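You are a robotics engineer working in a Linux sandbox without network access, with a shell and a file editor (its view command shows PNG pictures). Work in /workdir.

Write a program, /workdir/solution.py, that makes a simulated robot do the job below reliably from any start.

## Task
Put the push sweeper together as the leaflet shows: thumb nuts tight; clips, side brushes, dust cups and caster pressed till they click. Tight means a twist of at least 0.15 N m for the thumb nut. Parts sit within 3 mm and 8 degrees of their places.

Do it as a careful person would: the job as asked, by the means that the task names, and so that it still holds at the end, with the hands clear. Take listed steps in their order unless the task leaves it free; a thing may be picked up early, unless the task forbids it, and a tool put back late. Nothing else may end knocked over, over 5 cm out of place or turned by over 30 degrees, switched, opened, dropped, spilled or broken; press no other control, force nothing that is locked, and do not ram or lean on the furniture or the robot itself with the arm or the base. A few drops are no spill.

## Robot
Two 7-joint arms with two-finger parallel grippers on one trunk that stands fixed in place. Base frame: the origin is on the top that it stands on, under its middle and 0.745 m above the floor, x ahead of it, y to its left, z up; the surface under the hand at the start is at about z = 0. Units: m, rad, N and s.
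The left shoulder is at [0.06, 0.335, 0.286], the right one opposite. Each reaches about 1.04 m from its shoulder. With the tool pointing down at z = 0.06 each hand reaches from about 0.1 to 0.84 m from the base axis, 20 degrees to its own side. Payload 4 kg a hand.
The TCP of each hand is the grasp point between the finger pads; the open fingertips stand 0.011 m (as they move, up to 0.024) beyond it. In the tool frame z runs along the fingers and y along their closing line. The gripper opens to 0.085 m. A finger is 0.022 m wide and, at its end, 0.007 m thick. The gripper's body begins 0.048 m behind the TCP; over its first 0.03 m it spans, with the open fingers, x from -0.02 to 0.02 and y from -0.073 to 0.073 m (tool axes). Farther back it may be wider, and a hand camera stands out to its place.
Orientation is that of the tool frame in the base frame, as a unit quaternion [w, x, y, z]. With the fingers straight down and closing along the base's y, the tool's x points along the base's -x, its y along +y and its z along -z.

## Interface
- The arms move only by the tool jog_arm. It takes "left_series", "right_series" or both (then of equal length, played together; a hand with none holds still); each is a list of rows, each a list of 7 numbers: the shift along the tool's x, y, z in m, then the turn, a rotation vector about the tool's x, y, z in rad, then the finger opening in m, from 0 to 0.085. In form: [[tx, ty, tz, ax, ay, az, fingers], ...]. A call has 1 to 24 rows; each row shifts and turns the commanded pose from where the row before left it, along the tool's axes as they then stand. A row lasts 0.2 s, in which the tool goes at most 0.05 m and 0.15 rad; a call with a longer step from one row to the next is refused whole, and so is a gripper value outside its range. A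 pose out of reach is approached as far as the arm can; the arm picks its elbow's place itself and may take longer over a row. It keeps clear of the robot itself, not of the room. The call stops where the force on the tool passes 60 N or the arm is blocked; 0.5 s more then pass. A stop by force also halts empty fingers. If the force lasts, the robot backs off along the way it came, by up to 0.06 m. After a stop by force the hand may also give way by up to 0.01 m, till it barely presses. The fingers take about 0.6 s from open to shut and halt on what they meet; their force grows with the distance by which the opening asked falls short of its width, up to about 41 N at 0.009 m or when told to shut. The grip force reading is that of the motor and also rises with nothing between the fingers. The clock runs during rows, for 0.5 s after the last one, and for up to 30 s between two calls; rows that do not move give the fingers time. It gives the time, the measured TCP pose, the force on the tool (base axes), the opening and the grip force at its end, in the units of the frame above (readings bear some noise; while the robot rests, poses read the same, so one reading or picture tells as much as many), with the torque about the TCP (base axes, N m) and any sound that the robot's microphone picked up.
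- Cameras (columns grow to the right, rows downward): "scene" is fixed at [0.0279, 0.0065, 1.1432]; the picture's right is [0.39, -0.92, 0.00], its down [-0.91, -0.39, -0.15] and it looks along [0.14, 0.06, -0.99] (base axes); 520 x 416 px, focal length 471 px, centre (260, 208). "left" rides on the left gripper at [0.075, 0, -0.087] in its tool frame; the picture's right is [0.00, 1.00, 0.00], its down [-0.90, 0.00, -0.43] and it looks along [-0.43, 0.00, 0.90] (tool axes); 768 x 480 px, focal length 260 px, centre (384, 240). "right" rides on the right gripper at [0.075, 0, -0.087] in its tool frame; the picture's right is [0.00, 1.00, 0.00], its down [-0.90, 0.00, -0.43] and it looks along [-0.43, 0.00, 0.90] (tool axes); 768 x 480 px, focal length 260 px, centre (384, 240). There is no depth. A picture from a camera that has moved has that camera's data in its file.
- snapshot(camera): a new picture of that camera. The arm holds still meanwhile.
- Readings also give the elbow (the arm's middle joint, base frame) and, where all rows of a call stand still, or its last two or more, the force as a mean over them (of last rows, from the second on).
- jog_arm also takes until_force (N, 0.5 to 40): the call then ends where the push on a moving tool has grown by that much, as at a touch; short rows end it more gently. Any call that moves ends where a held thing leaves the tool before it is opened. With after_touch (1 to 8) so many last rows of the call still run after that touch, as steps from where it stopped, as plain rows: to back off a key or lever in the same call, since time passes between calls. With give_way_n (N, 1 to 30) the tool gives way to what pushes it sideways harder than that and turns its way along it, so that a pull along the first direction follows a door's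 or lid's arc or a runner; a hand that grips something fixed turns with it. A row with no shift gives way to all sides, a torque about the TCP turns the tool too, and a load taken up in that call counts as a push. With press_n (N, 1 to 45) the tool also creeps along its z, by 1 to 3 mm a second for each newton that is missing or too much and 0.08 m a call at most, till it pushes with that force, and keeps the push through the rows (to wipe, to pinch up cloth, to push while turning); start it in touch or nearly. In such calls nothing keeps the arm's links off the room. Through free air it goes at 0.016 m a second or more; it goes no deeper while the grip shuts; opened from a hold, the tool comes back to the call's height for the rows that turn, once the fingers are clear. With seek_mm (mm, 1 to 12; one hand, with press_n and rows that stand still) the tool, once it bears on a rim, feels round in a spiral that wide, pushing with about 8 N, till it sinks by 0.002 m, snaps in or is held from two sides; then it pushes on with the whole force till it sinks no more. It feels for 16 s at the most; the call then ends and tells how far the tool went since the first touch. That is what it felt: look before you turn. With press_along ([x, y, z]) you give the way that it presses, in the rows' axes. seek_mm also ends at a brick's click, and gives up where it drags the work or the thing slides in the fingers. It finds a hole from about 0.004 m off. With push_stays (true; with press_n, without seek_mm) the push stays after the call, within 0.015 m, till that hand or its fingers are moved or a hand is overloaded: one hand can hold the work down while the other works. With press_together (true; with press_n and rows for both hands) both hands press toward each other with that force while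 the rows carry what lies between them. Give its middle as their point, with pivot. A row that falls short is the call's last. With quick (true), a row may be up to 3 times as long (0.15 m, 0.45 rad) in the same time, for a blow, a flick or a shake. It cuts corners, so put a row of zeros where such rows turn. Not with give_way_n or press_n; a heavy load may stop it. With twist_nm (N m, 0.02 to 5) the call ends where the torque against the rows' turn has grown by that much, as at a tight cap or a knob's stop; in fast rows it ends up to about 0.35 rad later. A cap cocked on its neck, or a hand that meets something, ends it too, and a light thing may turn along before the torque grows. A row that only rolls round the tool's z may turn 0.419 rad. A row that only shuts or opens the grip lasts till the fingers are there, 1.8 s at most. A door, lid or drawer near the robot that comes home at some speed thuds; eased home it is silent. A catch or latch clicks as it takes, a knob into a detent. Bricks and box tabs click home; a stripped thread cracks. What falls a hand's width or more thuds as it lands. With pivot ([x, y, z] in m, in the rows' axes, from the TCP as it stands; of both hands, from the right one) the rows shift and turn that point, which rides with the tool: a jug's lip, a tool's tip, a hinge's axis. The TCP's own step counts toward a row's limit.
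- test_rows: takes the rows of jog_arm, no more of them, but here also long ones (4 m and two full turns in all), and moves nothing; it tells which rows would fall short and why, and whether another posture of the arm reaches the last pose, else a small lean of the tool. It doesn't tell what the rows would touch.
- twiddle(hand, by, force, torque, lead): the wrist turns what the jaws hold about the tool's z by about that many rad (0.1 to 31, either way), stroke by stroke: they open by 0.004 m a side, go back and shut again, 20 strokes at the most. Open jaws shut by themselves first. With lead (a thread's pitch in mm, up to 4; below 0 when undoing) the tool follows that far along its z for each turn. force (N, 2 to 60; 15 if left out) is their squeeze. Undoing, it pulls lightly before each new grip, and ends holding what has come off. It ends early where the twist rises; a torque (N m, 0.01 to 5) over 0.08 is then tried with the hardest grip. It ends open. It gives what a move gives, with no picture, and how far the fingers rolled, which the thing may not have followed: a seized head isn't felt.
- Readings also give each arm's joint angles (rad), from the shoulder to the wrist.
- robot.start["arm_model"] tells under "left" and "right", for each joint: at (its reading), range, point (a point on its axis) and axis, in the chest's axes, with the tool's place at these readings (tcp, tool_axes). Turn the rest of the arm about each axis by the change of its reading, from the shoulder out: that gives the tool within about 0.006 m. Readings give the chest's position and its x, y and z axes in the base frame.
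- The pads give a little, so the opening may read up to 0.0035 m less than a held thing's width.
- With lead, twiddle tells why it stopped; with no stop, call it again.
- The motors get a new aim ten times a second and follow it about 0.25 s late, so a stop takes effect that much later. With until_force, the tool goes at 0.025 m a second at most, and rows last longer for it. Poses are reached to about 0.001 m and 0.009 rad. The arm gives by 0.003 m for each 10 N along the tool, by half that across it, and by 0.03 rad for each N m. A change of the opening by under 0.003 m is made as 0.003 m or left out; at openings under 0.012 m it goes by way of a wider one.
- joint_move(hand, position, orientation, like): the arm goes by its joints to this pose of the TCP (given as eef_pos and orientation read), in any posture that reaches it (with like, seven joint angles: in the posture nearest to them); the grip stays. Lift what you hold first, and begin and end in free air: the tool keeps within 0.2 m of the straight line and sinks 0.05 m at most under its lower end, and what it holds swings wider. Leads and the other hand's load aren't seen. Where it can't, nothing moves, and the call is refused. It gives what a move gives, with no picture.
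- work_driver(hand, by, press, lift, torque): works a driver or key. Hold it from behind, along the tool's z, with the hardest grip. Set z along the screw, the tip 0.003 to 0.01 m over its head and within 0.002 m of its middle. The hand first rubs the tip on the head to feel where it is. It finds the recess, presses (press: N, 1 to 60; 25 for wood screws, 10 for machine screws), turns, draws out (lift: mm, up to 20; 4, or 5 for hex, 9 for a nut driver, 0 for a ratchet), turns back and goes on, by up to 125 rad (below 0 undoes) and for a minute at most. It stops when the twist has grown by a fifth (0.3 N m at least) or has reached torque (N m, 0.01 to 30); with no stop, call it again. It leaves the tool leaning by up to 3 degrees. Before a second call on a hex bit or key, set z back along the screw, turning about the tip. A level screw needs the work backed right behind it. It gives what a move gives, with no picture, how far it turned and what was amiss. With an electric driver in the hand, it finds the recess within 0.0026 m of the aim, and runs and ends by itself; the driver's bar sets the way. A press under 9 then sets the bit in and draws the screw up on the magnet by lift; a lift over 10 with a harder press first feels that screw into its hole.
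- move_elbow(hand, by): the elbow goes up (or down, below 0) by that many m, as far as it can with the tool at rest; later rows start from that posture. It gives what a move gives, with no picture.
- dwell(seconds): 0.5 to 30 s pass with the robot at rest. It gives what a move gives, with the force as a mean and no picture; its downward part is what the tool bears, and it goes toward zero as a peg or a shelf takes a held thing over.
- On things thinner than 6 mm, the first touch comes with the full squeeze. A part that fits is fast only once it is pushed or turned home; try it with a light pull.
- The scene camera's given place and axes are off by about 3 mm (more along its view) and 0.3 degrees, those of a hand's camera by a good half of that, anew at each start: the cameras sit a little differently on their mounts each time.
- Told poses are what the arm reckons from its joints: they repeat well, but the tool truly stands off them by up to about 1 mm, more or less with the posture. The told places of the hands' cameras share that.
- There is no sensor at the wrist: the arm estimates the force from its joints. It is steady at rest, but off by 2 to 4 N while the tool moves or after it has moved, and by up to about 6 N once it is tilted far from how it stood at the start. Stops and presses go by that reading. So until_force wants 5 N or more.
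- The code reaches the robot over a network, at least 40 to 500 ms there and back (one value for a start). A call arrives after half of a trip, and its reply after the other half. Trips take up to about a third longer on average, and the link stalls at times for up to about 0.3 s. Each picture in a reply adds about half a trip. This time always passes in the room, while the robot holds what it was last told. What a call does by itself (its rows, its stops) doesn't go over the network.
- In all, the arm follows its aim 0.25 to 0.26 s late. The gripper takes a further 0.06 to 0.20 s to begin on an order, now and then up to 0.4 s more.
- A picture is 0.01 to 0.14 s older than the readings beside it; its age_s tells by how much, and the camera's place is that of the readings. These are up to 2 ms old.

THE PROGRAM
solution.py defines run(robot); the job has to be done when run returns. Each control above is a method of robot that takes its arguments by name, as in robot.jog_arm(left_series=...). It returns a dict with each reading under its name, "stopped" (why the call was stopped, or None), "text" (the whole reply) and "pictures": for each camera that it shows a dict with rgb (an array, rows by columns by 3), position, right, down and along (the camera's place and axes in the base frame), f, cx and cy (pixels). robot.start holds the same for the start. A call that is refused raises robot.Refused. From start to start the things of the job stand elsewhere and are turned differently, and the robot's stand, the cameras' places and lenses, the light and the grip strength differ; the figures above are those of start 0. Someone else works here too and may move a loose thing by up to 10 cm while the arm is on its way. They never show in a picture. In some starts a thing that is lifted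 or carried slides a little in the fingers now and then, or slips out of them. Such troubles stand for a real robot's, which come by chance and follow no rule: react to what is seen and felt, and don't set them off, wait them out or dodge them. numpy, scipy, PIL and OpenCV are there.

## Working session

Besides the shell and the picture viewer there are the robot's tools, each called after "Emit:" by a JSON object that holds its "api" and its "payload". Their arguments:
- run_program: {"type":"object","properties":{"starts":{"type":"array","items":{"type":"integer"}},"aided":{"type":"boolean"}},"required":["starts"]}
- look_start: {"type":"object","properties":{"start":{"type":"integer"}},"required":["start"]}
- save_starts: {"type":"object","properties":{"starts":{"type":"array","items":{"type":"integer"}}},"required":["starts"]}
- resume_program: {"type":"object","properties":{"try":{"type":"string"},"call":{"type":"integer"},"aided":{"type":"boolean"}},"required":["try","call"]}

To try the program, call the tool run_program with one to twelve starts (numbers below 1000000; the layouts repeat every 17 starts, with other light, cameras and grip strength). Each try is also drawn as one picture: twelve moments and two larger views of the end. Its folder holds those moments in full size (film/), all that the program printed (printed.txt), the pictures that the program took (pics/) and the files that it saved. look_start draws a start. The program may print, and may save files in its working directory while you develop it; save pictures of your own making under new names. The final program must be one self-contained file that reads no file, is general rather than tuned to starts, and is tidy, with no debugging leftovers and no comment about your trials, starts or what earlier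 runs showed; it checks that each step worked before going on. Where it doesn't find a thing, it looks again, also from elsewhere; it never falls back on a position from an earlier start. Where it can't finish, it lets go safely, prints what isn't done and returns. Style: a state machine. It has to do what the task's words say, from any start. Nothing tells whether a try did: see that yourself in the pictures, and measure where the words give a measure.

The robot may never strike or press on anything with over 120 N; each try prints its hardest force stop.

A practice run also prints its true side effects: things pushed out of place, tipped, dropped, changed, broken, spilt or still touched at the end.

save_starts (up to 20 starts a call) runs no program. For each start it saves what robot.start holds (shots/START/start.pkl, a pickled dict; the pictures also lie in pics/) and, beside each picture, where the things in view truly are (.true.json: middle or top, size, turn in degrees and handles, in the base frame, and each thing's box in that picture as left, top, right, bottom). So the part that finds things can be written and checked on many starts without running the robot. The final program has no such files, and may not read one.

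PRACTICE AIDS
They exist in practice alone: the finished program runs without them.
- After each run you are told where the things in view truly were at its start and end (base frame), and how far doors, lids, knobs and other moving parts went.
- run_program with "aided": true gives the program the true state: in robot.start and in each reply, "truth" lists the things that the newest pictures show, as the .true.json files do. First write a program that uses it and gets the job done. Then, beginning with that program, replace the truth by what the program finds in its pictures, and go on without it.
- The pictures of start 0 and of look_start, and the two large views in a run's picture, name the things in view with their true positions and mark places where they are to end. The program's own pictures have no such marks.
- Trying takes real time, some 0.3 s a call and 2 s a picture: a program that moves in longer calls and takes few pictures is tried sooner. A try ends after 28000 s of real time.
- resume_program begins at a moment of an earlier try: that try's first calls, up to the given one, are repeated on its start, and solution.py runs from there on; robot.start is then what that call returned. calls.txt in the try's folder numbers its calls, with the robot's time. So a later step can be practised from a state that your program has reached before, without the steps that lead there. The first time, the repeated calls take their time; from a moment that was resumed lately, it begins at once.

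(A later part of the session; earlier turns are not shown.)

View /workdir/v/a.png

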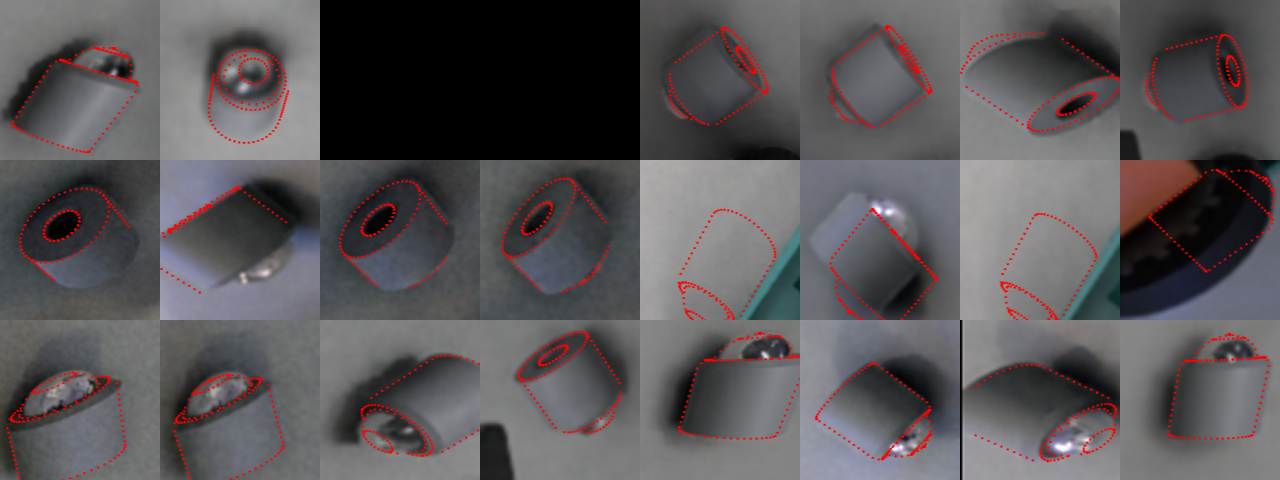

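```bash
cd /workdir && ls -la src dev && wc -l src/*
```

```text
dev:
total 220
drwxr-xr-x  2 agent agent 4096 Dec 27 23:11 .
drwxr-xr-x 10 agent agent 4096 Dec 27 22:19 ..
-rw-r--r--  1 agent agent  440 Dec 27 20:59 build.py
-rw-r--r--  1 agent agent  634 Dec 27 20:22 cal.pkl
-rw-r--r--  1 agent agent 4853 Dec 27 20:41 dims.py
-rw-r--r--  1 agent agent  699 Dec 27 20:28 e1.py
-rw-r--r--  1 agent agent 1230 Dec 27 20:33 e2.py
-rw-r--r--  1 agent agent 2042 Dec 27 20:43 e3.py
-rw-r--r--  1 agent agent  577 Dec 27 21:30 e4.py
-rw-r--r--  1 agent agent 4444 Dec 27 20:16 explib.py
-rw-r--r--  1 agent agent 5952 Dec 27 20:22 fitdims.py
-rw-r--r--  1 agent agent 1343 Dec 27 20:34 grip.py
-rw-r--r--  1 agent agent  970 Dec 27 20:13 k.py
-rw-r--r--  1 agent agent 4985 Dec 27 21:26 lib.py
-rw-r--r--  1 agent agent 1656 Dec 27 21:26 log.py
-rw-r--r--  1 agent agent  435 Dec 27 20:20 m1.py
-rw-r--r--  1 agent agent 1551 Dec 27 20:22 m2.py
-rw-r--r--  1 agent agent 2327 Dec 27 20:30 m3.py
-rw-r--r--  1 agent agent 1651 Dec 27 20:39 m4.py
-rw-r--r--  1 agent agent  760 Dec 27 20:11 mont.py
-rw-r--r--  1 agent agent  910 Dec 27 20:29 mosaic.py
-rw-r--r--  1 agent agent 1661 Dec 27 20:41 old_a_head.py
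-rw-r--r--  1 agent agent 5712 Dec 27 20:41 old_b_solids.py
-rw-r--r--  1 agent agent 1195 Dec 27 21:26 ov.py
-rw-r--r--  1 agent agent 2217 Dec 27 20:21 shell.pkl
-rw-r--r--  1 agent agent  860 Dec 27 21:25 show.py
-rw-r--r--  1 agent agent  679 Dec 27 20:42 t1.py
-rw-r--r--  1 agent agent 1024 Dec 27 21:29 t10.py
-rw-r--r--  1 agent agent 1188 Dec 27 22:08 t11.py
-rw-r--r--  1 agent agent 1246 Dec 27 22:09 t12.py
-rw-r--r--  1 agent agent  805 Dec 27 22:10 t13.py
-rw-r--r--  1 agent agent  958 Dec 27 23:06 t14.py
-rw-r--r--  1 agent agent  830 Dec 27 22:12 t15.py
-rw-r--r--  1 agent agent 1769 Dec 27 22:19 t16.py
-rw-r--r--  1 agent agent 1710 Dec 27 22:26 t17.py
-rw-r--r--  1 agent agent  922 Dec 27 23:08 t18.py
-rw-r--r--  1 agent agent 1255 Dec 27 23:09 t19.py
-rw-r--r--  1 agent agent  548 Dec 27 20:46 t2.py
-rw-r--r--  1 agent agent 1774 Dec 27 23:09 t20.py
-rw-r--r--  1 agent agent 1078 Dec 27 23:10 t21.py
-rw-r--r--  1 agent agent 1049 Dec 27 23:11 t22.py
-rw-r--r--  1 agent agent 1452 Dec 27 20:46 t3.py
-rw-r--r--  1 agent agent  532 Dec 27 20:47 t4.py
-rw-r--r--  1 agent agent 1260 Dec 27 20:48 t5.py
-rw-r--r--  1 agent agent 2197 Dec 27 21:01 t6.py
-rw-r--r--  1 agent agent  776 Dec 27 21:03 t7.py
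-rw-r--r--  1 agent agent  369 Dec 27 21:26 t8.py
-rw-r--r--  1 agent agent  864 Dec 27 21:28 t9.py
-rw-r--r--  1 agent agent 1749 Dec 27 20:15 tri.py
-rw-r--r--  1 agent agent  786 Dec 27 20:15 z.py

src:
total 140
drwxr-xr-x  2 agent agent  4096 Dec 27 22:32 .
drwxr-xr-x 10 agent agent  4096 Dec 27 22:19 ..
-rw-r--r--  1 agent agent  2224 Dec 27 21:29 a_head.py
-rw-r--r--  1 agent agent  7211 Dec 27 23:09 b_solids.py
-rw-r--r--  1 agent agent  4636 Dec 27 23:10 c_shapes.py
-rw-r--r--  1 agent agent  6832 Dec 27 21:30 d_robot.py
-rw-r--r--  1 agent agent 17126 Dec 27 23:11 e_views.py
-rw-r--r--  1 agent agent  8686 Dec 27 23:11 f_kinds.py
-rw-r--r--  1 agent agent 16643 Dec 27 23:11 g_finder.py
-rw-r--r--  1 agent agent 13989 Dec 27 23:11 h_motion.py
-rw-r--r--  1 agent agent 10829 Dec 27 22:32 i_plan.py
-rw-r--r--  1 agent agent  6509 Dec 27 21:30 j_scout.py
-rw-r--r--  1 agent agent 13175 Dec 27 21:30 k_job.py
    89 src/a_head.py
   163 src/b_solids.py
    94 src/c_shapes.py
   123 src/d_robot.py
   316 src/e_views.py
   178 src/f_kinds.py
   280 src/g_finder.py
   286 src/h_motion.py
   190 src/i_plan.py
   125 src/j_scout.py
   281 src/k_job.py
  2125 total
```

```bash
cd /workdir && cat src/a_* src/b_* src/c_*
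```

```text
"""Assembles the push sweeper, step by step as its leaflet shows."""
import itertools
import math
from dataclasses import dataclass, field, replace
from enum import Enum, auto
from functools import lru_cache

import cv2
import numpy as np
from scipy.sparse.csgraph import dijkstra
from scipy.spatial import ConvexHull
from scipy.spatial.transform import Rotation

MM = 0.001
DEG = math.pi / 180
EX, EY, EZ = np.eye(3)
DOWN = np.diag([-1.0, 1.0, -1.0])


# ---------------------------------------------------------------- rigid motions

def turn(vector):
    """The rotation matrix of a rotation vector."""
    return cv2.Rodrigues(np.asarray(vector, float))[0]


def turn_of(matrix):
    """The rotation vector of a rotation matrix or of a frame."""
    return Rotation.from_matrix(matrix[:3, :3]).as_rotvec()


def pose(place=(0, 0, 0), axes=np.eye(3)):
    result = np.eye(4)
    result[:3, :3], result[:3, 3] = axes, place
    return result


def spun(vector):
    return pose(axes=turn(vector))


def flat_pose(x, y, yaw, z=0.0):
    return pose((x, y, z), turn(EZ * yaw))


def inverse(frame):
    return pose(-frame[:3, :3].T @ frame[:3, 3], frame[:3, :3].T)


def apply(frame, points):
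    return np.asarray(points, float) @ frame[:3, :3].T + frame[:3, 3]


def shifted(frame, by):
    return pose(frame[:3, 3] + by, frame[:3, :3])


def nudged(frame, step, about):
    """The frame shifted by step[:3] and turned by step[3:] about a point."""
    spin = turn(step[3:])
    return pose(about + spin @ (frame[:3, 3] - about) + step[:3], spin @ frame[:3, :3])


def yaw_of(frame):
    return math.atan2(frame[1, 0], frame[0, 0])


def wrap(angle, period=math.tau):
    return (angle + period / 2) % period - period / 2


def norm(vector):
    return np.sqrt(np.einsum("...i,...i", vector, vector))


def unit(vector):
    return vector / (norm(vector)[..., None] + 1e-12)


def angle_between(a, b):
    return math.acos(np.clip(unit(a) @ unit(b), -1, 1))


def aligning(a, b):
    """The least rotation that takes the direction a to the direction b."""
    axis = np.cross(a, b)
    if norm(axis) < 1e-9:
        axis = np.cross(a, EX if abs(unit(a)[0]) < 0.9 else EY)
    return turn(unit(axis) * angle_between(a, b))


# ---------------------------------------------------------------- shapes (given in mm)

class Solid:
    """A convex body between two outlines that have the same number of corners."""

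    def __init__(self, foot, top):
        self.corners = np.vstack([foot, top]) * MM
        self.sides = len(foot)
        foot, top = self.corners[:self.sides], self.corners[self.sides:]
        along = np.roll(foot, -1, 0) - foot
        cap = unit(np.cross(along[0], along[1]))
        normals = np.vstack([unit(np.cross(along, top - foot)), cap, cap])
        anchors = np.vstack([foot, foot[0], top[0]])
        outward = np.sign(np.sum(normals * (anchors - self.corners.mean(0)), 1))
        self.normals = normals * outward[:, None]
        self.offsets = np.sum(self.normals * anchors, 1)

    def turned(self, vector):
        corners = self.corners @ turn(vector).T / MM
        return Solid(corners[:self.sides], corners[self.sides:])

    def edges(self):
        """Rows of: corner, corner, normal on one side, normal on the other side."""
        n, c, f = self.sides, self.corners, self.normals
        for i in range(n):
            j = (i + 1) % n
            yield c[i], c[j], f[i], f[n]
            yield c[n + i], c[n + j], f[i], f[n + 1]
            yield c[i], c[n + i], f[i], f[(i - 1) % n]


def prism(outline, low, high, axis=2, top=None):
    """An outline drawn out along an axis."""
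    def lifted(shape, level):
        return np.insert(np.asarray(shape, float), axis, level, 1)
    return Solid(lifted(outline, low), lifted(outline if top is None else top, high))


def rectangle(x0, x1, y0, y1):
    return [(x0, y0), (x1, y0), (x1, y1), (x0, y1)]


def circle(radius, x=0.0, y=0.0, sides=24):
    angles = (np.arange(sides) + 0.5) * math.tau / sides
    return np.c_[x + radius * np.cos(angles), y + radius * np.sin(angles)]


def rounded(half_x, half_y, radius, steps):
    """A rectangle whose corners are rounded in so many steps."""
    points = []
    for k, (sx, sy) in enumerate([(1, 1), (-1, 1), (-1, -1), (1, -1)]):
        for angle in (k + np.linspace(0, 1, steps + 1)) * math.pi / 2:
            points.append((sx * (half_x - radius) + radius * math.cos(angle),
                           sy * (half_y - radius) + radius * math.sin(angle)))
    return np.array(points)


def box(x0, x1, y0, y1, z0, z1):
    return prism(rectangle(x0, x1, y0, y1), z0, z1)


def rod(radius, low, high, x=0.0, y=0.0, axis=2, top=None, sides=24):
    return prism(circle(radius, x, y, sides), low, high, axis,
                 None if top is None else circle(top, x, y, sides))


def mark(outline, level, axis=2, facing=1):
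    """The edges of a hole or of a print on a flat face."""
    corners = np.insert(np.asarray(outline, float), axis, level, 1) * MM
    normal = np.eye(3)[axis] * facing
    return [(a, b, normal, normal) for a, b in zip(corners, np.roll(corners, -1, 0))]


class Shape:
    """Solids and marks; with a spacing, points are strung along the edges that a picture may show."""

    def __init__(self, solids, marks=(), spacing=None):
        self.solids = solids
        self.corners = np.vstack([s.corners for s in solids])
        self.low, self.high = self.corners.min(0), self.corners.max(0)
        self.centre = (self.low + self.high) / 2
        self.radius = norm(self.corners - self.centre).max()
        self.normals = np.vstack([s.normals for s in solids]).astype(np.float32)
        self.offsets = np.concatenate([s.offsets for s in solids]).astype(np.float32)
        self.first_face = np.cumsum([0] + [len(s.offsets) for s in solids[:-1]])
        if spacing:
            self.string_points(marks, spacing * MM)

    def string_points(self, marks, spacing):
        lines = np.array([e for s in self.solids for e in s.edges()] + [e for m in marks for e in m])
        counts = np.maximum(1, np.round(norm(lines[:, 1] - lines[:, 0]) / spacing)).astype(int)
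        share = np.concatenate([(np.arange(n) + 0.5) / n for n in counts])[:, None]
        a, b, one, other = np.moveaxis(np.repeat(lines, counts, 0), 1, 0)
        points = a + (b - a) * share
        facing = np.sum(one * other, 1)
        beyond = [self.distance(points + 0.15 * MM * way) < 0
                  for way in (one - other, other - one, one + other)]
        is_mark = facing > 0.9999
        keep = is_mark | np.where(facing > 0.9, ~beyond[2], np.sum(beyond, 0) % 2 == 0)
        self.points, self.tangents = points[keep], unit(b - a)[keep]
        self.lengths = (norm(b - a) / np.repeat(counts, counts))[keep]
        self.one, self.other = one[keep], other[keep]
        self.sharp = (is_mark | (facing < 0.9))[keep]

    def distance(self, points, within=0.03):
        """At least how far the points are from the shape; below zero inside it."""
        result = np.maximum(self.low - points, points - self.high).max(1)
        near = np.flatnonzero(result < within)
        if len(near):
            beyond = points[near].astype(np.float32) @ self.normals.T - self.offsets
            result[near] = np.maximum(result[near], np.maximum.reduceat(beyond, self.first_face, 1).min(1))
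        return result

    def hides(self, eye, points, grow=-0.05 * MM):
        """Which of the points lie behind the shape, seen from the eye (all in its own frame)."""
        rays = points - eye
        lengths = norm(rays)
        nearest = np.clip(rays @ (self.centre - eye) / lengths ** 2, 0, 1)
        near = np.flatnonzero(norm(eye + rays * nearest[:, None] - self.centre) < self.radius + 2 * abs(grow))
        gap = (self.offsets + grow - self.normals @ eye).astype(np.float32)
        result = np.zeros(len(points), bool)
        for chunk in np.array_split(near, 1 + len(near) * len(gap) // 500000) if len(near) else ():
            rate = rays[chunk].astype(np.float32) @ self.normals.T
            rate[np.abs(rate) < 1e-9] = 1e-9
            meet = gap / rate
            enters = np.maximum.reduceat(np.where(rate < 0, meet, 0), self.first_face, 1)
            leaves = np.minimum.reduceat(np.where(rate > 0, meet, 2), self.first_face, 1)
            result[chunk] = ((enters < leaves) & (enters < 1 - 0.3 * MM / lengths[chunk, None])).any(1)
        return result

    def in_sight(self, eye):
        """The numbers of the edge points that the eye (in the shape's frame) can see."""
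        to_eye = eye - self.points
        one, other = np.sum(to_eye * self.one, 1) > 0, np.sum(to_eye * self.other, 1) > 0
        chosen = np.flatnonzero((one != other) | (self.sharp & one))
        return chosen[~self.hides(eye, self.points[chosen])]


@dataclass(eq=False)
class Thing:
    """A shape somewhere in the room."""
    shape: Shape
    frame: np.ndarray

    @property
    def centre(self):
        return apply(self.frame, self.shape.centre)

    @property
    def corners(self):
        return apply(self.frame, self.shape.corners)

    def at(self, frame):
        return replace(self, frame=frame)

    def distance(self, points, within=0.03):
        return self.shape.distance(apply(inverse(self.frame), points), within)

    def hides(self, eye, points, grow):
        back = inverse(self.frame)
        return self.shape.hides(apply(back, eye), apply(back, points), grow)


# ---------------------------------------------------------------- the sweeper's parts
# The shell's frame lies on the table under its middle, with x toward the gears.

def shell_shape():
    outer, inner = rounded(95, 137, 30, 3), rounded(92.3, 134.3, 27.3, 3)
    solids = [prism(inner, 0, 4.2), rod(8, 4.2, 30, -69), rod(4, 30, 39, -69)]
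    solids += [prism([outer[i - 1], outer[i], inner[i], inner[i - 1]], 0, 20) for i in range(len(outer))]
    for s in (1, -1):
        for x, y in ((6, 90), (28.4, 76), (61.1, 86.5)):
            solids += [rod(6.2, 4.2, 11, x, s * y), rod(3, 11, 27, x, s * y)]
        solids += [rod(7, 4.2, 31.5, 61.1, s * 27), rod(3, 31.5, 45.7, 61.1, s * 27),
                   box(49.1, 73.1, s * 110.5, s * 115.5, 4.2, 31.5)]
        for y0, y1 in ((65, 104), (120.5, 128)):
            solids.append(box(-22.45, -15.55, s * y0, s * y1, 4.2, 28.1))
            for k in (1, -1):
                cheek = [(9, 4.2), (9, 37.2), (5.75, 37.2), (3.45, 34.1), (3.45, 4.2)]
                solids.append(prism([(k * x - 19, z) for x, z in cheek], s * y0, s * y1, 1))
        solids += [box(-22.45, -15.55, s * y, s * (y + 2), 28.1, 34.2) for y in (75, 94)]
        solids += [box(7.1, 24.4, s * 46.55, s * 50.35, 4.2, 20)]
        solids += [box(x, x + 2.8, s * 39.1, s * 46.55, 4.2, 20) for x in (7.1, 21.6)]
        solids += [box(-84.8, -51.1, s * y, s * (y + 2.8), 4.2, 14) for y in (17.5, 108.6)]
        solids += [box(x, x + 2.15, s * 20, s * 100, 4.2, top) for x, top in ((-48.15, 9), (-91.8, 12))]
    return Shape(solids, [mark(rectangle(29, 45, -30, 30), 4.4)], 2.5)


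def gear_shape(teeth, radius, shaft=None):
    tooth = prism([(radius - 0.5, -1), (radius + 3.8, -0.4), (radius + 3.8, 0.4), (radius - 0.5, 1)], 0, 8)
    solids = [rod(radius, 0, 8), rod(7, 8, 20)] + [tooth.turned(EZ * k * math.tau / teeth) for k in range(teeth)]
    if shaft:
        return Shape(solids + [rod(5, 20, shaft)], [], 1.5)
    return Shape(solids, [mark(circle(3.35), 20), mark(circle(3.35), 0, facing=-1)], 1.5)


def comb_shape():
    teeth = [box(-2, 2, y - 1.4, y + 1.4, 28, 37) for y in range(-42, 43, 6)]
    return Shape([box(-5, 5, -46, 46, 0, 28)] + teeth, [], 2)


def roller_shape():
    return Shape([rod(21.5, -60.5, 60.5, axis=1), rod(3, -74, -60.5, axis=1), rod(3, 60.5, 74, axis=1)], [], 2)


def wheel_shape():
    return Shape([rod(25.9, -6.6, 6.6, axis=1, sides=32)] + [rod(3, 6.6 * s, 14.2 * s, axis=1) for s in (1, -1)], [], 1.5)


def clip_shape():
    legs = [box(x, x + 3.6, -17, 17, 0, 11.5) for x in (-13.3, 9.7)]
    return Shape([box(-13.3, 13.3, -17, 17, 11.5, 16)] + legs, [], 1.5)


def cover_shape():
    holes = [mark(circle(radius, 0, s * y), level, facing=facing) for s in (1, -1)
             for radius, y in ((3.7, 27), (5.9, 86.5)) for level, facing in ((6, 1), (0, -1))]
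    return Shape([prism(rounded(23, 117, 8, 4), 0, 6)], 3 * holes, 2)


def nut_shape():
    return Shape([rod(12.6, 0, 16)], [mark(circle(3.4), 16), mark(circle(3.4), 0, facing=-1)], 1.5)


def brush_shape():
    bristles = prism(rectangle(-2.2, 2.2, 5, 7), 12.9, 45.7, 0, rectangle(-6.1, 6.1, 14.4, 16.4))
    return Shape([rod(13.9, 0, 15)] + [bristles.turned(EZ * k * math.tau / 3) for k in range(3)],
                 [mark(circle(5.3), 0, facing=-1)], 1.5)


def caster_shape():
    ball = [(8.3 * math.cos(angle), 18 + 8.3 * math.sin(angle)) for angle in (0.25, 0.65, 1.05, 1.55)]
    solids = [rod(radius, low, high, top=top) for (radius, low), (top, high) in zip(ball, ball[1:])]
    return Shape([rod(11, 0, 18.7), rod(11, 18.7, 20.1, top=9.8)] + solids, 2 * [mark(circle(4.5), 0, facing=-1)], 1.5)


def cup_shape():
    arrow = [(-10.8, -3.65), (-1.3, -3.65), (-1.3, -10.7), (10.7, 0), (-1.3, 10.7), (-1.3, 3.65), (-10.8, 3.65)]
    mouth = mark(rectangle(-40.8, 40.8, 7.5, 31.5), 20, 0)
    return Shape([box(-20, 20, -43.4, 43.4, 0, 34)], 2 * [mark(arrow, 34)] + [mouth], 2)


def cradle_shape(length, inner, outer):
    return Shape([box(-23, 23, -length, length, 0, 6)] + [box(-11, 11, s * inner, s * outer, 6, 38) for s in (1, -1)])


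SHELL = shell_shape()
SHELL_BULK = Shape([prism(rounded(95, 137, 30, 3), 0, 20), box(-90, 85, -128, 128, 20, 58)])

# The leaflet's frame lies on the table under its lower edge, with x pointing away behind it.
LEAFLET_FACE = spun(-60 * DEG * EY)
LEAFLET = Shape([prism([(0, 0), (152, 265), (158, 265), (193, 0)], -213, 213, 1)])
LEAFLET_SHEET = Shape([box(6, 304, -210, 210, -1, 0)], [], 6)
LEAFLET_DRAWINGS = ([(218, y) for y in range(-160, 161, 80)] + [(133, y) for y in (-160, 0, 80, 160)]
                    + [(45, 160), (50, 40), (50, -120)])
```

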